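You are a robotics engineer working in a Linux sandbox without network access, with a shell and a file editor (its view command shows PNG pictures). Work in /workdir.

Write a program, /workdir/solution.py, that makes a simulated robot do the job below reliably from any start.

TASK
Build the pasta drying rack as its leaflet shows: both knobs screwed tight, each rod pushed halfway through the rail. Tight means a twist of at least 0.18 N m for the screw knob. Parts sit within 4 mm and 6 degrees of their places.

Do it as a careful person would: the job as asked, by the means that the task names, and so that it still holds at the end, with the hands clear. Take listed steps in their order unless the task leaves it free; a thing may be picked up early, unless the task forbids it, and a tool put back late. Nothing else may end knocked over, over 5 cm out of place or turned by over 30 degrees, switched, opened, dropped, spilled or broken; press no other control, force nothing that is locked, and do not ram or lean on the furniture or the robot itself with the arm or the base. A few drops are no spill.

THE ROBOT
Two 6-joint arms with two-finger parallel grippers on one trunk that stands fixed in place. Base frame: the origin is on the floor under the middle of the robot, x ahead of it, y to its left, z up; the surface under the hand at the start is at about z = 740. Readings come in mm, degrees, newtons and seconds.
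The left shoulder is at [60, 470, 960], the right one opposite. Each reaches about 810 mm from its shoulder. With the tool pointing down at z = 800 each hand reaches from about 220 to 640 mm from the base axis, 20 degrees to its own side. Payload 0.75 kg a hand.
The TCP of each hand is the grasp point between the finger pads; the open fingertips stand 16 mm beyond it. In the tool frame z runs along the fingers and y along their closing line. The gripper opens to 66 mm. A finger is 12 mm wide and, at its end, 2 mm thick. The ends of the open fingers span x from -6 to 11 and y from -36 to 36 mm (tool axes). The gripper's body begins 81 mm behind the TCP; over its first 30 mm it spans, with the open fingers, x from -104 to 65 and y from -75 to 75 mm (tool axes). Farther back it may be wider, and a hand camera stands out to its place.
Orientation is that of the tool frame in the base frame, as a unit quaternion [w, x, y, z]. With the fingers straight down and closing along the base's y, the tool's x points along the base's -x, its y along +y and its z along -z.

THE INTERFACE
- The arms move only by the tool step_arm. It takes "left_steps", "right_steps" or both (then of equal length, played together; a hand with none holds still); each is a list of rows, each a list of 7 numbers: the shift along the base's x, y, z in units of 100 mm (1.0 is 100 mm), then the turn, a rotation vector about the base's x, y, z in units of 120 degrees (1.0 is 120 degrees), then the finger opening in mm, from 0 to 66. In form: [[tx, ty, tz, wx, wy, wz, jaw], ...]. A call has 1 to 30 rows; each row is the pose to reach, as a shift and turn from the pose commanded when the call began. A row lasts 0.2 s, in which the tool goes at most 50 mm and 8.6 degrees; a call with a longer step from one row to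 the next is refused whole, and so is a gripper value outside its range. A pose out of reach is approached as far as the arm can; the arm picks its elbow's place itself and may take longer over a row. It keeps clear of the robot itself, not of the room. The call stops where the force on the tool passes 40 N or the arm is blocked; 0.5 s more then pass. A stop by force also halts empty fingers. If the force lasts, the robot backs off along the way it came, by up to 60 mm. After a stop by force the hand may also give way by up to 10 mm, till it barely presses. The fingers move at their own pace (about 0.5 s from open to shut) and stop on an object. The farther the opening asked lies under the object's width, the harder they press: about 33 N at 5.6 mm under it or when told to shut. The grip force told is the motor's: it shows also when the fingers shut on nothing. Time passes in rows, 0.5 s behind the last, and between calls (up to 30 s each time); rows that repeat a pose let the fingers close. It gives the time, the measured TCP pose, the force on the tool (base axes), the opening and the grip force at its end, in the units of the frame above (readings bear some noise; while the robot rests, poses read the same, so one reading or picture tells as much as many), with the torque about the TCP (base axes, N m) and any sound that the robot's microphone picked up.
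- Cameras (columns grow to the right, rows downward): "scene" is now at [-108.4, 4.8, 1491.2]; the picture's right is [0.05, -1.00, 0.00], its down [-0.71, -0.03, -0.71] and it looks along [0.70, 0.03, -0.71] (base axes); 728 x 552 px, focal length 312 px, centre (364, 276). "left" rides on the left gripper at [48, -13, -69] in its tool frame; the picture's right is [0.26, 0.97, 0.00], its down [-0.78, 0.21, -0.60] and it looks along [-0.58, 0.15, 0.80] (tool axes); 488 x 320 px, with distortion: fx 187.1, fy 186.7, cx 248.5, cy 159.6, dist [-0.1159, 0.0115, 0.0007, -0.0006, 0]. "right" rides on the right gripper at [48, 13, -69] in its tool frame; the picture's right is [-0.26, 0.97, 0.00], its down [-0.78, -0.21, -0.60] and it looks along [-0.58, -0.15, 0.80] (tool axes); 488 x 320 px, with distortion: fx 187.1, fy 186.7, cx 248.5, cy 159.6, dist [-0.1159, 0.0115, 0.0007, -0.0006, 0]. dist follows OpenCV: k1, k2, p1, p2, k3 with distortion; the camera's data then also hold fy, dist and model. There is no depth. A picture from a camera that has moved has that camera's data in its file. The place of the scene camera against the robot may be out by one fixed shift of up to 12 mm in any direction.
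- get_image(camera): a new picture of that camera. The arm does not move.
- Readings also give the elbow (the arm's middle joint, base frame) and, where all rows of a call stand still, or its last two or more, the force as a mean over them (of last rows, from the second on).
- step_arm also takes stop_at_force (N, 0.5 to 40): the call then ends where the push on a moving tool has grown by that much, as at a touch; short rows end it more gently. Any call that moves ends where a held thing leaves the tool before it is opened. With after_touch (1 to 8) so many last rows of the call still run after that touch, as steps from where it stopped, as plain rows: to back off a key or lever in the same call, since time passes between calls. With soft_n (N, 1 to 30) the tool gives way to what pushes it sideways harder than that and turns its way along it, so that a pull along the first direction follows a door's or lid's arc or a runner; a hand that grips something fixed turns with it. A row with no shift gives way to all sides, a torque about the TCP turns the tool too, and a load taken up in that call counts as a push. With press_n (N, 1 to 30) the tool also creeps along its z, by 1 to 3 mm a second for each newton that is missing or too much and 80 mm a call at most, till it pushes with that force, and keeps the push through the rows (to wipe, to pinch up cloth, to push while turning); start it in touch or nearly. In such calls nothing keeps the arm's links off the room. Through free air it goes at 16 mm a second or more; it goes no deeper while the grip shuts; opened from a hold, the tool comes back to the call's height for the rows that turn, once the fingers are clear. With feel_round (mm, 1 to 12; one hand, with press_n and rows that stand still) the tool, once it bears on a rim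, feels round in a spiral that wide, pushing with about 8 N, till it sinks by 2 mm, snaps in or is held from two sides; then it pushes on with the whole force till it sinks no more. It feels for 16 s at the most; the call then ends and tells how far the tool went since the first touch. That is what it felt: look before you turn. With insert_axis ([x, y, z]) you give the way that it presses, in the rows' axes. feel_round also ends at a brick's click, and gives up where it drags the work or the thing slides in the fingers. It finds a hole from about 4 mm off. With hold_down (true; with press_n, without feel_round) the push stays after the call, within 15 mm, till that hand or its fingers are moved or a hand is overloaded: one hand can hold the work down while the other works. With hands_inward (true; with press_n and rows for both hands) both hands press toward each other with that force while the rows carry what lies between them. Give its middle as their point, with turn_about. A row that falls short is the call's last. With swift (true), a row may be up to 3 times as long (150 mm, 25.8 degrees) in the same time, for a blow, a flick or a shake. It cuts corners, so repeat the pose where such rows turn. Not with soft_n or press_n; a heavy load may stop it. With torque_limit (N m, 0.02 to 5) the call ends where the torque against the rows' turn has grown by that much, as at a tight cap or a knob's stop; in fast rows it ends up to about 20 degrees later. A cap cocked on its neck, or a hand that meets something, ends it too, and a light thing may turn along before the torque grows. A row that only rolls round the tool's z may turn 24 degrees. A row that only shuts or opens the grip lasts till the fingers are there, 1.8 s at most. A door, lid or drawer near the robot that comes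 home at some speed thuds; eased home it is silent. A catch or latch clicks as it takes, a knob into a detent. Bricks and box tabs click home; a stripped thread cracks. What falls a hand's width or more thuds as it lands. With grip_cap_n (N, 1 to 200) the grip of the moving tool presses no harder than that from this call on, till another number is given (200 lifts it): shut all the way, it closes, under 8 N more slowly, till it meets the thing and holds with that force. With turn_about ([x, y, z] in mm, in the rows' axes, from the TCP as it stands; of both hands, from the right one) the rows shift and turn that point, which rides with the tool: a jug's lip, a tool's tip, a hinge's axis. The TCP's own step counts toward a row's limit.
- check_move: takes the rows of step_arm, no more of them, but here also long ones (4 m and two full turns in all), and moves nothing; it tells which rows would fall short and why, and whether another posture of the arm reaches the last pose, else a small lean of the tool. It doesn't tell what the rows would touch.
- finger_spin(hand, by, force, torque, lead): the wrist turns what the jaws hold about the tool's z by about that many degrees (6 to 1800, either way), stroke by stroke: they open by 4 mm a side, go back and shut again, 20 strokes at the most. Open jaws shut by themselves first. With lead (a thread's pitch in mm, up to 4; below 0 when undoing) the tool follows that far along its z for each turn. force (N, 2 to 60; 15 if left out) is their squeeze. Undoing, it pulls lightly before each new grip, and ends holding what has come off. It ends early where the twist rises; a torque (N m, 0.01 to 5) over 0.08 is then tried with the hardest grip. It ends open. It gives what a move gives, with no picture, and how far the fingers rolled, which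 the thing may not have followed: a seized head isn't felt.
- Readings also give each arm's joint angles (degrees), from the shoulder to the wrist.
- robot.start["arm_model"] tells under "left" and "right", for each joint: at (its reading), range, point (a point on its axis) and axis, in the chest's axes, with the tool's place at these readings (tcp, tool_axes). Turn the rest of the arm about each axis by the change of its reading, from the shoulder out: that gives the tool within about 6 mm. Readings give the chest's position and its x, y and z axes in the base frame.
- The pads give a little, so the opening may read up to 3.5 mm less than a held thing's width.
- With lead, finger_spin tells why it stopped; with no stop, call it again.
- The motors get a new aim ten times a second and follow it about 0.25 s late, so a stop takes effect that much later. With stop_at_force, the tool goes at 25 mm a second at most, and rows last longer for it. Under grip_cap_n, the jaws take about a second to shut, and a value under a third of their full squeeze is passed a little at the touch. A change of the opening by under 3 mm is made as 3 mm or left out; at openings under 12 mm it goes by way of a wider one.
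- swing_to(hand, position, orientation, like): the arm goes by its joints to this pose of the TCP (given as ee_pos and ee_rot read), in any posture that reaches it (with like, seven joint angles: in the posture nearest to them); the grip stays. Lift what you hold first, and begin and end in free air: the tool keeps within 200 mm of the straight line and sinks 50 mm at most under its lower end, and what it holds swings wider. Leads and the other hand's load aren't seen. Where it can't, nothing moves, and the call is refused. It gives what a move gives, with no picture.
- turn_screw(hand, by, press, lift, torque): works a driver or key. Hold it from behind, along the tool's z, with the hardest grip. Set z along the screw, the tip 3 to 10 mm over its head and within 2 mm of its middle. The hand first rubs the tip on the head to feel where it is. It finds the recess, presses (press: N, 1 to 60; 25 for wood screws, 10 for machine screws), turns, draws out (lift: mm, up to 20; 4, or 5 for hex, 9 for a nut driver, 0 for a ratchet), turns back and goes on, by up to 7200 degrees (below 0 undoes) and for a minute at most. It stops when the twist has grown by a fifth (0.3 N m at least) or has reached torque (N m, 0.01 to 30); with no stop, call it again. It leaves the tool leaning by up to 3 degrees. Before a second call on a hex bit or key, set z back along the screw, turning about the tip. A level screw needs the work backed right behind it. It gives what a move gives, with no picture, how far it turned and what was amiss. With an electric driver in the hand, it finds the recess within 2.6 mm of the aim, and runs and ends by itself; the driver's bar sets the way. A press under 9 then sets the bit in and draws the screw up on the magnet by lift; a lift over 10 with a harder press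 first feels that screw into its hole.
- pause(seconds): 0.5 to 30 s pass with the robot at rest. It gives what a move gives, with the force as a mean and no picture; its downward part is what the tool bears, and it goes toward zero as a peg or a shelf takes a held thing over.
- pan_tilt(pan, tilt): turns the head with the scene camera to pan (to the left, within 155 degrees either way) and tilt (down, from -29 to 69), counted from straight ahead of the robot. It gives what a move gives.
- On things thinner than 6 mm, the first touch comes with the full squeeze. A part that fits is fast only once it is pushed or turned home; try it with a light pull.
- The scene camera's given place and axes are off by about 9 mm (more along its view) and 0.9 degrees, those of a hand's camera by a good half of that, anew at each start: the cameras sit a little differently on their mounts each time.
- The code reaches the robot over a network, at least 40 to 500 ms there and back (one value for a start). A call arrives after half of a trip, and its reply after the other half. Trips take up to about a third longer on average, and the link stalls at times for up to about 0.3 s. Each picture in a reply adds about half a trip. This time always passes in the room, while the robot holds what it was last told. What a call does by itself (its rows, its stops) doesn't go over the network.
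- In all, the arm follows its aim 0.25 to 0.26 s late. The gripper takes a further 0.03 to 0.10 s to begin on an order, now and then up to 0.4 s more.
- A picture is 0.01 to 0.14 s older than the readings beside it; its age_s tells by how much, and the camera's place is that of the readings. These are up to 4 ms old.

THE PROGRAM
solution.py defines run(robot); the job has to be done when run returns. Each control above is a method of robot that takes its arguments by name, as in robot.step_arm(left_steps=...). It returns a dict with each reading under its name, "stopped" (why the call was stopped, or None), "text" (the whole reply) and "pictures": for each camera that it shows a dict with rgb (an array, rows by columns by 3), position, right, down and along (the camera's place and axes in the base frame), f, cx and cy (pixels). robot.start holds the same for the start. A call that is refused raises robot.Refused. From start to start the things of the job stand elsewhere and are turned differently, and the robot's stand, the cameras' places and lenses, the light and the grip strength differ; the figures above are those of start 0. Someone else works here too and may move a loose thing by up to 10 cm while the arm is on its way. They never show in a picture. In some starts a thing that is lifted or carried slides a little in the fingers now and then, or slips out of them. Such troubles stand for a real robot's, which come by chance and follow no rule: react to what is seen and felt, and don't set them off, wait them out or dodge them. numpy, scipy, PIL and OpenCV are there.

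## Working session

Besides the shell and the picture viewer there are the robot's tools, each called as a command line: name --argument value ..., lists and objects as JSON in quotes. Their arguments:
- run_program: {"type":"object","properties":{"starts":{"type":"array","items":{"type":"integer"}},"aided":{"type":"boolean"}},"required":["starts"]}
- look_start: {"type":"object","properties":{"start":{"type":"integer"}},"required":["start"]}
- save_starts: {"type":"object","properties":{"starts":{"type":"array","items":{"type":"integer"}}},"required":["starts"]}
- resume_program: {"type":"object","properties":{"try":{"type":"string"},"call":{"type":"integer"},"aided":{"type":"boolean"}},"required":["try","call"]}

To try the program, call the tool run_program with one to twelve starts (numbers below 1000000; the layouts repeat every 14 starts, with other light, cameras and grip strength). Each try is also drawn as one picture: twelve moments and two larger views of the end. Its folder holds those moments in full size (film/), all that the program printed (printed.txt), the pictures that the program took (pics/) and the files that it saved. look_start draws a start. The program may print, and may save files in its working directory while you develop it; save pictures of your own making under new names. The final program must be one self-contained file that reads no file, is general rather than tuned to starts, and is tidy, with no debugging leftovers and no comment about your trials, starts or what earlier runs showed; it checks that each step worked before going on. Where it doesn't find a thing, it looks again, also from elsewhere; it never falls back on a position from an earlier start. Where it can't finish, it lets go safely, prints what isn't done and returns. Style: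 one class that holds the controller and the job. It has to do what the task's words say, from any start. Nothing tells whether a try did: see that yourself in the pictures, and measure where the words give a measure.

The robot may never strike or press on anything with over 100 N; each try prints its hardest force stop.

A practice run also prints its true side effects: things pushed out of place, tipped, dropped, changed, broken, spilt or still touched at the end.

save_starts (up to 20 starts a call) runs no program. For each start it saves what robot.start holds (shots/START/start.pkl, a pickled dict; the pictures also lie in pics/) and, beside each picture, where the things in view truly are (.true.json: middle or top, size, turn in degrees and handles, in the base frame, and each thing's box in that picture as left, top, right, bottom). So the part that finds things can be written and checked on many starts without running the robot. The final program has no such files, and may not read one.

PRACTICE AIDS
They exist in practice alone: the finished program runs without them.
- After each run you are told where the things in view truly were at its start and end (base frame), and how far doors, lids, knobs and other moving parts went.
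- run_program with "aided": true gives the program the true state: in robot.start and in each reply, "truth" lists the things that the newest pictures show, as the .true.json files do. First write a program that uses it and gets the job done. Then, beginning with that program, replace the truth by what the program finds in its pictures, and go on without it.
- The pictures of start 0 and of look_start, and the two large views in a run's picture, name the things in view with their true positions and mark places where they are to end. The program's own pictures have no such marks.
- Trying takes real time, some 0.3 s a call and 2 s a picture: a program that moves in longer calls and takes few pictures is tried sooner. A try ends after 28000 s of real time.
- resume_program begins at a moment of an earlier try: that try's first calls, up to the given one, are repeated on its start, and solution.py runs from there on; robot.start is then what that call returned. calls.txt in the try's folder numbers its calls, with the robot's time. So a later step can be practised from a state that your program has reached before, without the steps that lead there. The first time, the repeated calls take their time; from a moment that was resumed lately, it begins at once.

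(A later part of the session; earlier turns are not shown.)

```bash
cd /workdir && cat src/b_see.py
```

```text
class PastaRack:
    """The controller and the job."""

    def __init__(self, robot):
        self.robot = robot
        self.rng = np.random.default_rng(0)
        self.nodes, self.P = {}, np.zeros((0, 0))
        self.lens, self.white, self.fixtures = {}, {}, {"platform": PLATFORM}
        self.aim, self.jaw = {}, {hand: OPEN for hand in HANDS}
        self.heading = {hand: np.ones(6, int) for hand in HANDS}
        self.trim = {hand: np.zeros((2, 6)) for hand in HANDS}
        self.done = {}
        self.q, self.opening, self.errors = {}, {}, {}
        for hand in HANDS:
            self.add(hand + " stand", None, pose(SHOULDER[hand]), [5, 5, 5, 0.3, 0.3, 0.01])
            self.add(hand, hand + " stand", pose(), WOBBLE)
            self.errors[hand] = self.add(hand + " joints", None, None, JOINT_ERRORS)
            self.errors[hand].value = np.zeros(12)
        self.read(robot.start)
        for hand in HANDS:
            self.mount(hand, robot.start["pictures"][hand])

    # ------------------------------------------------------------ the filter

    def add(self, name, parent, T, sigma, kind=None):
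        """Enters a frame into the filter, or enters it anew, with fresh uncertainty."""
        if name in self.nodes:
            slot = self.nodes[name].slot
        else:
            slot = slice(len(self.P), len(self.P) + len(sigma))
            self.P = np.pad(self.P, (0, len(sigma)))
        self.P[slot], self.P[:, slot] = 0, 0
        self.P[slot, slot] = np.diag(np.square(sigma)) if np.ndim(sigma) == 1 else sigma
        self.nodes[name] = SimpleNamespace(parent=parent, T=T, slot=slot, kind=kind)
        return self.nodes[name]

    def mount(self, camera, picture):
        T = camera_pose(picture)
        self.lens[camera] = SimpleNamespace(
            focal=np.array([picture["f"], picture.get("fy", picture["f"])]),
            centre=np.array([picture["cx"], picture["cy"]]) - 0.5,
            dist=picture.get("dist", np.zeros(5)), size=np.array(picture["rgb"].shape[1::-1]),
            noise=1 if camera in HANDS else 3)
        if camera in HANDS:
            self.lens[camera].mount = inv(tool_pose(camera, self.q[camera])) @ T
            self.add(camera + " camera", camera, self.lens[camera].mount, [4, 4, 9, 0.5, 0.5, 0.5])
        else:
            self.add(camera + " camera", None, T, [8, 8, 16, 0.8, 0.8, 0.8])

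    def read(self, reply):
        self.reply = reply
        for hand in HANDS:
            w, *xyz = reply[hand + "_ee_rot"]
            told = pose(reply[hand + "_ee_pos"], Rotation.from_quat([*xyz, w]).as_rotvec() / DEG)
            self.locate(hand, np.delete(np.array(reply[hand + "_joint angles"], float), 2), 0.035, told)
            self.opening[hand] = reply[hand + "_gripper_width"]

    def locate(self, hand, q, sigma, told):
        """Takes in joint angles of some accuracy, refined by the tool's pose as it is told."""
        F = links(hand, q)
        weight = np.array([10, 10, 10, 15, 15, 15])
        J = adjoint(inv(F[6])) @ joint_twists(hand, F) * weight[:, None]
        q = q + np.linalg.solve(J.T @ J + np.eye(6) / sigma**2, J.T @ (twist(inv(F[6]) @ told) * weight))
        node, keep = self.nodes[hand], np.exp(-np.linalg.norm(q - self.q.get(hand, q)) / 80)
        node.T = nudge(keep * twist(node.T))
        self.P[node.slot] *= keep
        self.P[:, node.slot] *= keep
        self.P[node.slot, node.slot] += (1 - keep**2) * np.diag(np.square(WOBBLE))
        self.q[hand] = q

    def true_angles(self, hand, q):
        offset, give = self.errors[hand].value.reshape(2, 6)
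        return q + offset + give * loads(hand, q)

    def true_links(self, hand, q):
        stand = self.nodes[hand + " stand"].T @ pose(-SHOULDER[hand])
        F = stand @ links(hand, self.true_angles(hand, q))
        F[..., 6, :, :] = F[..., 6, :, :] @ self.nodes[hand].T
        return F

    def where(self, name):
        if name is None:
            return np.eye(4)
        if name in HANDS:
            return self.true_links(name, self.q[name])[6]
        return self.where(self.nodes[name].parent) @ self.nodes[name].T

    def sensitivity(self, name):
        """How a frame moves, as a twist in the base frame, with each entry of the state."""
        if name is None:
            return np.zeros((6, len(self.P)))
        node = self.nodes[name]
        G = self.sensitivity(node.parent)
        G[:, node.slot] += adjoint(self.where(name))
        if name in HANDS:
            J = joint_twists(name, self.true_links(name, self.q[name]))
            G[:, self.errors[name].slot] = np.hstack([J, J * loads(name, self.q[name])])
        return G

    def relative(self, name, viewer):
        """A frame's pose in another one, and how that pose moves with the state."""
        T = self.where(name)
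        G = adjoint(inv(T)) @ (self.sensitivity(name) - self.sensitivity(viewer))
        return inv(self.where(viewer)) @ T, G

    def doubt(self, name, viewer):
        G = self.relative(name, viewer)[1]
        return G @ self.P @ G.T

    def fuse(self, name, viewer, measured, information, gradient):
        """Iterated Kalman update with a measurement of one frame's pose in another."""
        total = np.zeros(len(self.P))
        for _ in range(3):
            T, G = self.relative(name, viewer)
            gain = self.P @ G.T @ inv(np.eye(6) + information @ G @ self.P @ G.T)
            step = gain @ (gradient + information @ (G @ total - twist(inv(measured) @ T))) - total
            total += step
            for node in self.nodes.values():
                if node.T is None:
                    node.value += step[node.slot]
                else:
                    node.T = node.T @ nudge(step[node.slot])
        self.P -= gain @ information @ G @ self.P
        self.P = (self.P + self.P.T) / 2

    # ------------------------------------------------------------ seeing

    def parts(self, kind=None):
        return [n for n, node in self.nodes.items() if node.kind and kind in (None, node.kind)]

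    def boxes(self, names, grow=0.0):
        return [(T @ pose(centre), np.add(half, grow)) for n in names for T in [self.where(n)]
                for centre, half in SHAPES[self.nodes[n].kind].boxes]

    def balls(self, hand, q=None, opening=None, load=None):
        """Balls that cover an arm at joint angles q, and those of its load (in the tool frame)."""
        F = self.true_links(hand, self.q[hand] if q is None else q)
        tool = hand_balls(hand, self.opening[hand] if opening is None else opening)
        groups = [(1, np.vstack([chain(0 * X, 300 * Z, 50, 35, 6), [*UPPER_ARM, 50]])), (2, chain(0 * X, 250 * X, 50, 42, 6)),
                  (6, tool if load is None else np.vstack([tool, load]))]
        centres = np.concatenate([carry(F[..., k, :, :], b[:, :3]) for k, b in groups], -2)
        radii = np.concatenate([b[:, 3] for _, b in groups])
        return np.concatenate([centres, np.broadcast_to(radii[:, None], centres[..., :1].shape)], -1)

    def photo(self, camera):
        """A picture, white-balanced on the bare table."""
        picture = self.robot.get_image(camera=camera)["pictures"][camera]
        if camera in HANDS:
            self.locate(camera, self.q[camera], 0.3, camera_pose(picture) @ inv(self.lens[camera].mount))
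        elif camera not in self.lens:
            self.mount(camera, picture)
        self.add("shot", camera + " camera", pose(), SHOT)
        view = SimpleNamespace(lens=self.lens[camera], T=self.where("shot"),
                               balls=np.vstack([self.balls(h) for h in HANDS]))
        table = lattice(np.arange(240, 760, 15), np.arange(-400, 500, 15), [TABLE])
        table = carry(inv(view.T), table[~hidden(table, view.T[:3, 3], self.boxes(self.parts(), 10), view.balls)])
        u, v = project(view.lens, table[in_picture(view.lens, table)]).astype(int).T
        if len(u) > 60 or camera not in self.white:
            colours = picture["rgb"][v, u].astype(np.float32)
            self.white[camera] = np.median(colours[colours.sum(1) >= np.median(colours.sum(1))], 0)
        view.image = picture["rgb"] / self.white[camera]
        return view

    def contour(self, view, kind, T, boxes):
        """The visible outline of a part at pose T: points in its frame, pixels, outward normals."""
        shape, seen_from = SHAPES[kind], inv(view.T) @ T
        rows = np.vstack([shape.outline, shape.outline[shape.outline[:, 14] == 0]])
        centre, tangent, face1, face2 = rows[:, :12].reshape(-1, 4, 3).transpose(1, 0, 2)
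        sight = unit(inv(seen_from)[:3, 3] - centre)
        out = unit(np.cross(tangent, sight))
        out[len(shape.outline):] *= -1
        flat = rows[:, 14] == 1
        out[flat] = face2[flat]
        keep = np.minimum((out * face1).sum(1), (out * face2).sum(1)) >= 0
        facing = np.array([(sight * face1).sum(1), (sight * face2).sum(1)])
        keep &= (np.abs(facing).max(0) > 0.1) | ~face1.any(1)
        # Seen at a grazing angle, the slate mirrors the table.
        keep &= (facing.max(0) > 0.25) | (rows[:, 13] != SLATE)
        keep[flat] = facing[0, flat] > 0.25
        points = centre + rows[:, 12:13] * out
        keep &= in_picture(view.lens, carry(seen_from, points))
        own = [(T @ pose(c), np.subtract(half, shape.inset)) for c, half in shape.boxes]
        keep[keep] = ~hidden(carry(T, points[keep]), view.T[:3, 3], boxes + own, view.balls)
        points, tangent, out = points[keep], tangent[keep], out[keep]
        uv, ahead, beside = (project(view.lens, carry(seen_from, points + d))
                             for d in (0, 0.1 * tangent, 0.1 * out))
        normal = unit((ahead - uv)[:, ::-1] * [1, -1])
        normal *= np.sign((normal * (beside - uv)).sum(1))[:, None]
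        weight = np.minimum(1, 10 * np.linalg.norm(ahead - uv, axis=1))
        return points, uv, normal, rows[keep, 13].astype(int), weight

    def fit(self, view, kind, start, doubt, boxes, x=np.zeros(6), limit=30):
        """Fits a part's outline to a picture, given a pose with this covariance and a first guess."""
        prior, reach, spread = inv(doubt + 1e-6 * np.eye(6)), None, 0
        for _ in range(6):
            T = start @ nudge(x)
            points, uv, normal, material, weight = self.contour(view, kind, T, boxes)
            if len(points) < 8:
                return SimpleNamespace(T=start, shown=0, matched=0, share=0, wrong=0, score=0, spread=spread, shift=0)
            moved = project(view.lens, carry(inv(view.T) @ T @ nudge(0.01 * np.eye(6)), points))
            J = ((moved - uv) * normal).sum(-1).T / 0.01
            first = reach is None
            if first:
                spread = np.sqrt(((J @ doubt) * J).sum(1).max())
                reach = np.clip(3 * spread, 3, limit)
            found, polarity = edge_candidates(view.image, uv, normal, material, int(reach))
            d = np.zeros(8)
            if first:
                guesses = self.rng.multivariate_normal(np.zeros(6), doubt, int(50 * reach), method="eigh")
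                guesses *= min(1, reach / spread / 2.5)
                guesses[0] = 0
                miss = np.abs((guesses @ J.T)[..., None] - found).min(-1)
                score = np.exp(-miss**2 / (0.03 * reach**2 + 1)) @ weight
                d[:6] = guesses[(score - 0.1 * ((guesses @ prior) * guesses).sum(1)).argmax()]
            for k in range(7):
                pick = np.abs(found - (J @ d[:6])[:, None]).argmin(1)[:, None]
                K = np.c_[J, np.ones(len(J)), np.take_along_axis(polarity, pick, 1)]
                offset = np.take_along_axis(found, pick, 1)[:, 0]
                miss = offset - K @ d
                w = np.clip(1 - (miss / max(1.3, 0.45 * reach * 0.8**k))**2, 0, 1)**2 * weight / 0.4**2
                A, b = K.T @ (w[:, None] * K) + np.diag([0] * 6 + [16, 10]), K.T @ (w * offset)
                d = np.linalg.solve(A + np.pad(prior, (0, 2)), b - np.r_[prior @ x, 0, 0])
            x = x + d[:6]
            if reach <= 3 and not first:
                break
            reach = max(3, reach / 2.5)
        good = np.abs(offset - K @ d) < 1
        across = (J @ d[:6])[:, None, None] + np.array([[-2.0], [2.0]])
        inner, outer = sample(view.image, uv[:, None] + across * normal[:, None]).transpose(1, 0, 2)
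        wrong = (~good & (material == SHAPES[kind].material) & ~looks_like(SHAPES[kind].material, inner)
                 & (np.linalg.norm(inner - outer, axis=1) < 0.3 * outer.mean(1)) & (inner.mean(1) > 0.3))
        # The edges' brightness bias is eliminated, and neighbouring points count as alike in their errors.
        bias = A[:6, 6:] @ inv(A[6:, 6:])
        A, b = A[:6, :6] - bias @ A[6:, :6], b[:6] - bias @ b[6:]
        temper = inv((1 + good.sum() / 50) * view.lens.noise**2 * np.eye(6) + A @ np.diag(np.square(MODEL_ERROR)))
        return SimpleNamespace(T=start @ nudge(x), about=T, information=temper @ A, gradient=temper @ b,
                               shown=len(good), matched=good.sum(), share=good.mean(), wrong=wrong.mean(),
                               score=good.sum() - wrong.sum() - 0.5 * x @ prior @ x, spread=spread, shift=np.abs(J @ x).max(),
                               surprise=np.sqrt(x @ prior @ x), uv=uv, good=good, miss=offset - K @ d, bad=wrong, points=points)

    def track(self, view, names, play):
        """Updates the filter with these parts' outlines in the newest picture.

        For some parts, play holds the covariance of a shift that they may have made.
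        """
        results = {}
        for name in names:
            still = self.doubt(name, "shot")
            doubt = still + play.get(name, 0)
            given = (view, self.nodes[name].kind, self.where(name), doubt,
                     self.boxes([n for n in self.parts() if n != name], 1.5))
            fit = self.fit(*given)
            for guess in self.rng.multivariate_normal(np.zeros(6), doubt, int(min(2 * fit.spread, 30)), method="eigh"):
                if fit.share < 0.8 or fit.wrong > 0.04:
                    fit = max(fit, self.fit(*given, guess, 12), key=lambda f: f.score)
            fit.seen = (fit.matched >= 10 + fit.shift / 2 and fit.share > min(0.35 + 0.03 * fit.shift, 0.65)
                        and fit.wrong < 0.12 and fit.surprise < 7)
            if fit.seen:
                pull = fit.gradient + fit.information @ twist(inv(self.where(name)) @ fit.about)
                stayed, moved = (pull @ S @ np.linalg.solve(M, pull) - np.linalg.slogdet(M)[1]
                                 for S in (still, doubt) for M in [np.eye(6) + fit.information @ S])
                fit.moved = moved > stayed + 3
                if fit.moved:
                    self.loosen(name, play[name])
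                self.fuse(name, "shot", inv(view.T) @ fit.about, fit.information, fit.gradient)
                view.T = self.where("shot")
            results[name] = fit
        return results

    def look(self, camera, names=None, play={}):
        view = self.photo(camera)
        view.fits = self.track(view, self.parts() if names is None else names, play)
        return view

    def evidence(self, view, material, known):
        """For each pixel, how much it speaks for a part of this material that isn't known yet."""
        eye = view.T[:3, 3]
        far = eye + 2000 * rays(view.lens) @ view.T[:3, :3].T

        def covered(boxes, balls):
            mask = np.concatenate([hidden(chunk, eye, boxes, balls) for chunk in np.array_split(far, 20)])
            mask = mask.reshape(view.lens.size[::-1] // 2).astype(np.uint8)
            return cv2.resize(mask, tuple(view.lens.size), interpolation=cv2.INTER_NEAREST) > 0

        alike = [n for n in known if SHAPES[self.nodes[n].kind].material != SLATE]
        dark = [] if material == WOOD else [box for n, box in self.fixtures.items() if n.startswith(("platform", "rest"))]
        value = np.where(looks_like(BARE, view.image), -1.5, -0.3)
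        value[covered(self.boxes(known, 2), view.balls[:0])] = 0
        value[looks_like(material, view.image)] = 1
        value[covered(self.boxes(alike, 3) + dark, view.balls)] = 0
        return cv2.GaussianBlur(value, (0, 0), 0.7)

    def search(self, kind, views, count, lies):
        """Poses of up to so many parts of a kind that these pictures show and the filter lacks."""
        shape, known = SHAPES[kind], self.parts()
        maps = [self.evidence(view, shape.material, known) for view in views]

        def support(points):
            total = 0
            for view, value in zip(views, maps):
                local = carry(inv(view.T), points.reshape(-1, 3))
                uv = np.clip(project(view.lens, local).round().astype(int), 0, view.lens.size - 1)
                total = total + value[uv[:, 1], uv[:, 0]] * in_picture(view.lens, local, 0)
            return total.reshape(points.shape[:-1])

        guesses = []
        for lie in lies:
            spots = lattice(np.arange(190, 820, 3), np.arange(-600, 700, 3), [TABLE])
            spots = spots[np.argsort(-support(spots + carry(lie, shape.inside).mean(0)))[:2500]]
            x = np.c_[np.repeat(spots, 12, 0), self.rng.uniform(-180, 180, 12 * len(spots))]
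            for spread in (3, 2, 1, 1):
                T = pose(x[:, :3], x[:, 3:] * Z) @ lie
                score = support(carry(T, shape.inside)).mean(1)
                cell = np.round(np.c_[x[:, :2] / 12, x[:, 3] % 180 / 20])
                order = np.argsort(-score)
                best = order[np.sort(np.unique(cell[order], axis=0, return_index=True)[1])[:300]]
                x = np.vstack([x[best], np.repeat(x[best], 20, 0)
                               + spread * self.rng.normal(size=(20 * len(best), 4)) * [1, 1, 0, 1.5]])
            guesses += [(score[k], T[k]) for k in best if score[k] > 0.3]

        def clash(A, B, within):
            a, b = carry(A, shape.inside), carry(B, shape.inside)
            return (np.linalg.norm(a[:, None] - b, axis=-1).min(1) < within).mean() > 0.4

        tried, fitted = [], []
        for _, T in sorted(guesses, key=lambda g: -g[0]):
            if len(tried) < 5 + 3 * count and not any(clash(T, other, 8) for other in tried):
                tried.append(T)
                for view in views + views:
                    fit = self.fit(view, kind, T, self.resting(T, 2.5), self.boxes(known, 1.5))
                    T = fit.T if fit.share > 0.45 else T
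                fits = [self.fit(view, kind, T, self.resting(T, 2.5), self.boxes(known, 1.5)) for view in views]
                if max(f.share * (f.matched >= 20) for f in fits) > 0.6:
                    fitted.append((sum(1.5 * f.matched - 0.5 * f.shown for f in fits), T))
        found = []
        for score, T in sorted(fitted, key=lambda g: -g[0]):
            if score > 0 and len(found) < count and not any(clash(T, other, 14) for other in found):
                found.append(T)
        return found

    @staticmethod
    def resting(T, sigma, level=0.05, spin=None):
        """Covariance, in its own frame, of a part that lies on the table at about this pose."""
        turn = np.kron(np.eye(2), T[:3, :3].T)
        return turn @ np.diag(np.square([sigma, sigma, level, level, level, spin or sigma])) @ turn.T
```

```bash
cd /workdir && cat src/c_move.py src/d_job.py src/e_base.py
```

```text
    # ------------------------------------------------------------ moving

    def reach(self, hand, T):
        """The readings at which the tool truly has the pose(s) T; NaN where it can't."""
        stand = self.nodes[hand + " stand"].T @ pose(-SHOULDER[hand])
        true = joint_angles(hand, inv(stand) @ T @ inv(self.nodes[hand].T))
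        q = 2 * true - self.true_angles(hand, np.nan_to_num(true))
        within = ((q > JOINT_RANGE[:, 0]) & (q < JOINT_RANGE[:, 1])).all(-1, keepdims=True)
        return np.where(within, q, np.nan)

    def load(self, hand):
        """Balls that cover what a hand holds, in its tool frame."""
        for name in self.parts():
            node = self.nodes[name]
            if node.parent == hand:
                balls = SHAPES[node.kind].balls
                return np.c_[carry(node.T, balls[:, :3]), balls[:, 3]]
        return None

    def arm(self, hand, q=None):
        return self.balls(hand, q, load=self.load(hand)).reshape(-1, 4)

    def obstacles(self, hand, ignore=()):
        names = [n for n in self.parts() if n not in ignore and not (hand and self.nodes[n].parent == hand)]
        return self.boxes(names) + [box for n, box in self.fixtures.items() if n not in ignore]

    def clearance(self, hand, q, boxes, other=None, opening=None, load=None):
        """The free space round an arm at joint angles q. Its body also stays above low clutter."""
        balls = self.balls(hand, q, opening, load)[..., 5:, :]
        centres, radii = balls[..., :3], balls[..., 3]
        free = centres[..., 2] - TABLE - np.where(radii >= 20, 30, -8)
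        for T, half in boxes:
            outside = np.abs((centres - T[:3, 3]) @ T[:3, :3]) - half
            free = np.minimum(free, np.linalg.norm(np.maximum(outside, 0), axis=-1))
        if other is not None:
            squared = (centres**2).sum(-1)[..., None] - 2 * centres @ other[:, :3].T + (other[:, :3]**2).sum(-1)
            free = np.minimum(free, (np.sqrt(np.abs(squared)) - other[:, 3]).min(-1) - 12)
        return (free - radii).min(-1)

    def strain(self, hand, poses, opening, ignore=()):
        """How awkward each of these tool poses is; infinite out of reach or without room."""
        q = self.reach(hand, poses)
        cost, ok = np.full(poses.shape[:-2], np.inf), ~np.isnan(q[..., 0])
        q = q[ok]
        if len(q):
            boxes = self.obstacles(hand, ignore)
            free = np.concatenate([self.clearance(hand, some, boxes, None, opening)
                                   for some in np.array_split(q, len(q) // 500 + 1)])
            limit = np.minimum(q - JOINT_RANGE[:, 0], JOINT_RANGE[:, 1] - q)
            cost[ok] = np.where(free < -1, np.inf, (np.maximum(1 - limit / [20, 10, 35, 20, 25, 20], 0)**2).sum(1) * 4
                                + (q[:, 3] / 90)**2 + np.maximum(1 - free / 6, 0))
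        return cost

    @staticmethod
    def effort(dq):
        """Roughly the seconds that a change of the joint angles takes."""
        return np.linalg.norm(dq * [1, 1, 0.8, 0.9, 0.9, 0.9], axis=-1) / 35

    def route(self, hand, goal, ignore=()):
        """A path of joint angles to the goal that keeps clear of everything, or None."""
        start = self.q[hand]
        scene = (self.obstacles(hand, ignore), self.arm(OTHER[hand]), self.jaw[hand] or None, self.load(hand))
        ends = self.clearance(hand, np.array([start, goal]), *scene)
        options = [np.array([start, goal])]
        for size in self.rng.uniform(0.1, 1, 400)**1.5:
            at = [[0.5], [0, 1], [0.2, 0.8], [0], [1]][self.rng.integers(5)]
            lift = np.array([0, -35, -12, 0, 0, 0]) * self.rng.uniform(0.3, 1.3, 6)
            via = start + np.outer(at, goal - start)
            via += size * (lift + self.rng.normal(size=via.shape) * [14, 8, 14, 12, 15, 15])
            options.append(np.vstack([start, np.clip(via, *JOINT_RANGE.T), goal]))
        for corners in sorted(options, key=lambda c: self.effort(np.diff(c, axis=0)).sum()):
            path = np.vstack([np.linspace(a, b, int(self.effort(b - a) / 0.07) + 2)[1:]
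                              for a, b in zip(corners, corners[1:])])
            gone = np.cumsum(self.effort(np.diff(path, axis=0, prepend=start[None])))
            need = np.minimum(25, np.minimum(ends[0] + 25 * gone, ends[1] + 25 * (gone[-1] - gone))) - 4
            if all((self.clearance(hand, path[k], *scene) >= need[k]).all()
                   for k in (np.s_[::4], np.s_[:])):
                return path
        return None

    def lag(self, hand, q, heading):
        """How far the soft joints rest from their aim, having last moved in these directions."""
        load = loads(hand, q)
        return (SAG * load - (2 * heading - 1) * (FRICTION + LOAD_FRICTION * np.abs(load))
                + self.trim[hand][heading, np.arange(6)])

    def send(self, hand, poses, **options):
        """Plays commanded poses as rows; tells whether they all ran."""
        while len(poses):
            start = self.aim[hand]
            turns = Rotation.from_matrix(poses[:30, :3, :3] @ start[:3, :3].T).as_rotvec() / DEG
            n = np.r_[np.linalg.norm(turns, axis=1) > 160, True].argmax()
            rows = np.c_[(poses[:n, :3, 3] - start[:3, 3]) / 100, turns[:n] / 120, np.full(n, self.jaw[hand])]
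            self.read(self.robot.step_arm(**{hand + "_steps": rows.tolist()}, **options))
            self.aim[hand], poses = poses[n - 1], poses[n:]
            if self.reply["stopped"]:
                self.regain(hand)
                return False
        return True

    def regain(self, hand):
        """Makes the commanded pose known again after the robot has changed it by itself."""
        self.swing(hand, self.q[hand] - self.lag(hand, self.q[hand], self.heading[hand]))

    def drive(self, hand, path, pace=44.0, push=None):
        """Follows joint angles at a pace (mm a row), aiming ahead of the joints' friction.

        A move in touch with something is given a push: the force that the tool is to exert.
        """
        heading, passed, aims = self.heading[hand], self.q[hand], []
        for q in path:
            turned = np.abs(q - passed) > [0.06, 0.12, 0.15, 0.2, 0.2, 0.2]
            heading, passed = np.where(turned, q > passed, heading), np.where(turned, q, passed)
            aims.append(q - self.lag(hand, q, heading))
            if push is not None:
                F = links(hand, q)
                torque = np.r_[push, DEG * np.cross(F[6, :3, 3], push)] @ joint_twists(hand, F)
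                aims[-1] += torque / DEG / 1000 / STIFFNESS
        self.heading[hand] = heading
        aims, wanted = tool_pose(hand, np.array(aims)), tool_pose(hand, np.vstack([self.q[hand], path]))
        rows, last, mark = [], self.aim[hand], 0
        for k, aim in enumerate(aims):
            if k + 1 < len(aims):
                distance, angle = gap(last, aims[k + 1])
                if distance < 46 and angle < 8 and gap(wanted[mark], wanted[k + 2])[0] < pace:
                    continue
            d = twist(inv(last) @ aim)
            n = int(max(np.linalg.norm(d[:3]) / 46, np.linalg.norm(d[3:]) / 8)) + 1
            rows += list(last @ nudge(np.outer(np.arange(1, n + 1) / n, d)))
            last, mark = aim, k + 1
        if not self.send(hand, np.array(rows + [last])):
            return False
        if push is None:
            self.trim[hand][heading, np.arange(6)] += 0.4 * np.clip(self.q[hand] - path[-1], -1, 1)
        return True

    def travel(self, hand, goal, ignore=()):
        """Goes to joint angles by a free path, sending the other arm home if it is in the way."""
        if np.isnan(goal[0]):
            raise Setback(f"the {hand} arm does not reach")
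        crowded = self.clearance(hand, goal, [], self.arm(OTHER[hand]) + [0, 0, 0, 50]) < self.clearance(hand, goal, []).clip(None, 0)
        path = None if crowded else self.route(hand, goal, ignore)
        if path is None:
            self.go_home(OTHER[hand])
            path = self.route(hand, goal, ignore)
        if path is None or not self.drive(hand, path):
            raise Setback(f"the {hand} arm found no free way")

    def go_home(self, hand):
        path = self.route(hand, HOME)
        if path is None or not self.drive(hand, path):
            raise Setback(f"the {hand} arm found no free way home")

    def glide(self, hand, goal, pace=10.0, push=None):
        """Moves the tool in a straight line to a true pose."""
        start = self.where(hand)
        d = twist(inv(start) @ goal)
        n = int(max(np.linalg.norm(d[:3]) / min(pace, 10), np.linalg.norm(d[3:]) / 2)) + 1
        path = self.reach(hand, start @ nudge(np.outer(np.arange(1, n + 1) / n, d)))
        path = path[~np.isnan(path[:, 0])]
        return len(path) > 0 and self.drive(hand, path, pace, push)

    def settle(self, hand, goal, within=(1.0, 1.0, 2.0), tries=4):
        """Corrects the tool's pose till it is so near the goal along the base's axes."""
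        for _ in range(tries):
            T = self.where(hand)
            if (np.abs(goal[:3, 3] - T[:3, 3]) < within).all() and gap(T, goal)[1] < 0.8:
                return
            self.glide(hand, goal)

    def set_jaw(self, hand, opening):
        self.jaw[hand] = opening
        self.send(hand, np.array([self.aim[hand]]))

    def viewpoints(self, hand, points, distance, elevation, margin, weights=1.0, ignore=(), claimed=None):
        """Random free postures for looking at points, and the share of them that each one shows."""
        n, centre = 1500, points.mean(0)
        R = (about(Z, self.rng.uniform(-180, 180, n)) @ about(Y, 90 + self.rng.uniform(*elevation, n))
             @ about(Z, self.rng.uniform(-180, 180, n)))
        sight = about(Y, -self.rng.uniform(8, 28, n))[:, :3, 2] * self.rng.uniform(*distance, (n, 1))
        mount = self.nodes[hand + " camera"].T
        q = self.reach(hand, pose(centre) @ R @ pose(-sight - mount[:3, 3]))
        q = q[~np.isnan(q[:, 0])]
        q = q[np.argsort(self.effort(q - self.q[hand]))][:250]
        q = q[self.clearance(hand, q, self.obstacles(hand), self.arm(OTHER[hand], claimed), OPEN) > margin][:120]
        boxes = self.boxes([n for n in self.parts() if n not in ignore])
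        other, shares = self.balls(OTHER[hand]), []
        for T, balls in zip(self.true_links(hand, q)[:, 6] @ mount, self.balls(hand, q, OPEN)):
            shown = in_picture(self.lens[hand], carry(inv(T), points), 20)
            shown &= ~hidden(points, T[:3, 3], boxes, np.vstack([balls, other]))
            shares.append(np.average(shown, weights=weights * np.ones(len(points))))
        return q, np.array(shares)

    def visit(self, hand, q, scores):
        """Goes to the best of these postures that there is a way to."""
        for k in np.argsort(-scores)[:4]:
            path = self.route(hand, q[k])
            if path is not None:
                return self.drive(hand, path)
        return False

    # ------------------------------------------------------------ getting to know the scene

    def wake_up(self):
        """Lifts both hands and takes them out of the head camera's way."""
        for hand in HANDS:
            self.aim[hand] = tool_pose(hand, self.q[hand])
            rise = np.linspace(0, max(1, 1080 - self.aim[hand][2, 3]), 5)[1:]
            self.send(hand, pose(np.outer(rise, Z)) @ self.aim[hand])
        for hand in HANDS:
            self.swing(hand, HOME)
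        self.read(self.robot.pan_tilt(pan=4, tilt=50))

    def swing(self, hand, q):
        """Goes by the joints to a posture; afterwards the commanded pose is known exactly."""
        T = tool_pose(hand, q)
        *xyz, w = Rotation.from_matrix(T[:3, :3]).as_quat().tolist()
        self.read(self.robot.swing_to(hand=hand, position=T[:3, 3].tolist(), orientation=[w, *xyz],
                                      like=np.insert(q, 2, 0).tolist()))
        self.aim[hand] = tool_pose(hand, self.q[hand]) if self.reply["stopped"] else T

    def enter(self, kind, views, lies):
        """Searches pictures, the last one the newest, for the parts of a kind that are still missing."""
        missing = [n for n in (f"{kind} {k + 1}" for k in range(SHAPES[kind].count)) if n not in self.parts()]
        for name, T in zip(missing, self.search(kind, views, len(missing), lies) if missing else []):
            level = 0.5 if kind == "rod" else 0.05
            fit = self.fit(views[-1], kind, T, self.resting(T, 3, level), self.boxes(self.parts(), 1.5))
            clear = fit.share > 0.6 and fit.matched >= 20
            self.add(name, None, T, self.resting(T, 20 if clear else 5, level), kind)
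            if clear:
                self.fuse(name, "shot", inv(views[-1].T) @ fit.about, fit.information, fit.gradient)
                views[-1].T = self.where("shot")

    def find(self, views, ways=1):
        """Searches for missing parts, lying in so many ways, till no more turn up."""
        known = self.parts()
        for kind, shape in SHAPES.items():
            self.enter(kind, views, shape.lies[:ways])
            if kind == "rod" and self.parts("rod") and not self.done:
                self.place_rest()
        if self.parts() != known:
            self.find(views, ways)

    def fence(self):
        """Shuts off the room beside and behind the parts, where the wall and other things stand."""
        points = np.vstack([[[500, 480, 0]]] + [carry(self.where(n), SHAPES[self.nodes[n].kind].inside) for n in self.parts()])
        self.fixtures["wall"] = (pose((400, points[:, 1].max() + 290, 1200)), np.array([900, 200, 500]))
        for y in (-500, 500):
            far = points[points[:, 1] * y > -25000, 0].max(initial=600)
            self.fixtures[f"back {y}"] = (pose((far + 255, y, TABLE)), np.array([200, 500, 290]))

    def place_rest(self):
        """Enters the bars of the rest that the rods lie on."""
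        rods = np.array([self.where(n) for n in self.parts("rod")])
        yaw = np.angle(((rods[:, 0, 0] + 1j * rods[:, 1, 0])**2).sum(), deg=True) / 2
        T = pose([*rods[:, :2, 3].mean(0), TABLE], yaw * Z)
        for s in (-1, 1):
            self.fixtures[f"rest, comb {s}"] = (T @ pose((70 * s, 0, 9)), np.array([7, 110, 9]))
            self.fixtures[f"rest, side {s}"] = (T @ pose((0, 108 * s, 4)), np.array([76, 3, 4]))

    def tour(self, hand, points, weights, distance, stops, visited):
        """Looks at points from postures that differ much, which calibrates the arm."""
        views = []
        for _ in range(stops):
            q, shares = self.viewpoints(hand, points, distance, (40, 90), 35, weights)
            novelty = np.min([self.effort(q - old) for old in visited], 0)
            if self.visit(hand, q, shares + 0.2 * np.minimum(novelty, 2.5) - 0.03 * self.effort(q - self.q[hand])):
                visited.append(self.q[hand])
                views.append(self.look(hand))
        return views

    def survey(self):
        """Finds all the parts, and calibrates arms and cameras on them."""
        self.fence()
        self.fixtures["unknown"] = (pose((600, 0, TABLE)), np.array([400, 1000, 250]))
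        self.enter("base", [self.photo("scene")], SHAPES["base"].lies)
        views, visited = [], {hand: [HOME] for hand in HANDS}
        for hand in HANDS:
            self.look(hand, [])
            base = carry(self.where("base 1"), SHAPES["base"].inside) + 15 * Z
            table = lattice(np.arange(300, 750, 80), SIDE[hand] * np.arange(80, 500, 80), [TABLE + 20])
            weights = np.r_[np.full(len(base), 2), np.ones(len(table))]
            views += self.tour(hand, np.vstack([base, table]), weights, (380, 520), 2, visited[hand])
            self.go_home(hand)
        views.append(self.look("scene"))
        self.find(views)
        del self.fixtures["unknown"]
        self.fence()
        for hand in HANDS:
            points = carry(self.where("base 1"), SHAPES["base"].inside) + 15 * Z
            self.tour(hand, points, 1.0, (220, 340), 3, visited[hand])
            self.go_home(hand)

    # ------------------------------------------------------------ making room for the work

    def room(self, ignore):
        """A function that tells how far places on the table (x + iy) are from anything on it."""
        cells = lattice(np.arange(100, 900, 4), np.arange(-500, 600, 4), [TABLE + 5])
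        taken = np.zeros(len(cells), bool)
        for T, half in self.obstacles(None, ignore):
            local = np.abs((cells - T[:3, 3]) @ T[:3, :3])
            taken |= (local < half + 2 + 200 * (np.abs(T[2, :3]) > 0.9)).all(1)
        field = 4 * cv2.distanceTransform((~taken).reshape(275, 200).astype(np.uint8), cv2.DIST_L2, 5)
        return lambda z: field[np.clip((z.imag + 502) // 4, 0, 274).astype(int),
                               np.clip((z.real - 98) // 4, 0, 199).astype(int)]

    def drag_plans(self, ignore):
        """Ways to drag the base to where both arms can work, the best first.

        A stroke moves one socket; the base follows like a trailer. Each plan is a cost and a list
        of strokes, and each stroke is the socket and the poses (centre, direction) it leads through.
        """
        room, T = self.room(ignore), self.where("base 1")
        posts = np.array([complex(*self.where(n)[:2, 3]) for n in self.parts("post")])
        discs = np.array([-100, -50, 0, 50, 100, 145 + 45j, 145 - 45j, -145 + 45j, -145 - 45j])
        radii = np.array([58] * 5 + [12] * 4)
        ends = np.repeat([-1, 1], 16)[:, None]
        pull = np.tile(np.exp(2j * np.pi * (np.arange(16) + 1e-4) / 16), 2)[:, None]
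        bend = ends * pull.imag / (SOCKET_X + TRAIL)
        spin = np.exp(1j * bend * np.arange(20, 221, 20))
        shift = (pull.real / (1j * bend) + ends * TRAIL) * (spin - 1)

        def space(z, u):
            return (room(z[..., None] + u[..., None] * discs) - radii).min(-1)

        def unfit(z, u):
            skew = np.angle(-u * u, deg=True) / 2 - BENCH_SKEW
            return (((z - BENCH).real / 20)**2 + ((z - BENCH).imag / 25)**2 + (skew / 7)**2
                    + (np.maximum(35 - space(z, u), 0) / 15)**2)

        z, u = np.array([complex(*T[:2, 3])]), np.array([complex(*T[:2, 0])])
        cost, trails, plans = np.zeros(1), [[]], [(unfit(z, u)[0], [])]
        for _ in range(6):
            zs, us = z[:, None, None] + u[:, None, None] * shift, u[:, None, None] * spin
            free = space(zs, us) > np.minimum(space(z, u) - 3, 14)[:, None, None]
            sockets = np.concatenate([zs[..., :1] * 0 + (z[:, None, None] + u[:, None, None] * ends * SOCKET_X),
                                      zs + us * ends * SOCKET_X], -1)
            roomy = (np.abs(sockets[..., None] - posts) > 90).all(-1)
            near = [np.cumprod(roomy & (np.abs(sockets - complex(*SHOULDER[h][:2])) < 700), -1) for h in HANDS]
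            options = np.argwhere(np.cumprod(free, -1) * np.maximum(*near)[..., 1:])
            i, j, k = options.T
            spent = cost[i] + 2 + (k + 1) * (0.05 + 0.15 * np.maximum(-ends * pull.real, 0)[j, 0])
            z, u = zs[i, j, k], us[i, j, k]
            total = spent + unfit(z, u)
            order = np.argsort(total)
            cell = z.real // 16 + 100 * (z.imag // 16) + 1e4 * (np.angle(u * u, deg=True) // 14)
            first = np.sort(np.unique(cell[order], return_index=True)[1])
            keep = order[np.r_[first[:300], self.rng.permutation(first[300:])[:900]].astype(int)]
            trails = [trails[a] + [(ends[b, 0], zs[a, b, :c + 1].copy(), us[a, b, :c + 1].copy())]
                      for a, b, c in options[keep]]
            plans += zip(total[keep], trails[:60])
            z, u, cost = z[keep], u[keep], spent[keep]
            if not len(keep) or cost.min() + 2 > min(plan[0] for plan in plans):
                break
        return sorted(plans, key=lambda plan: plan[0])
```

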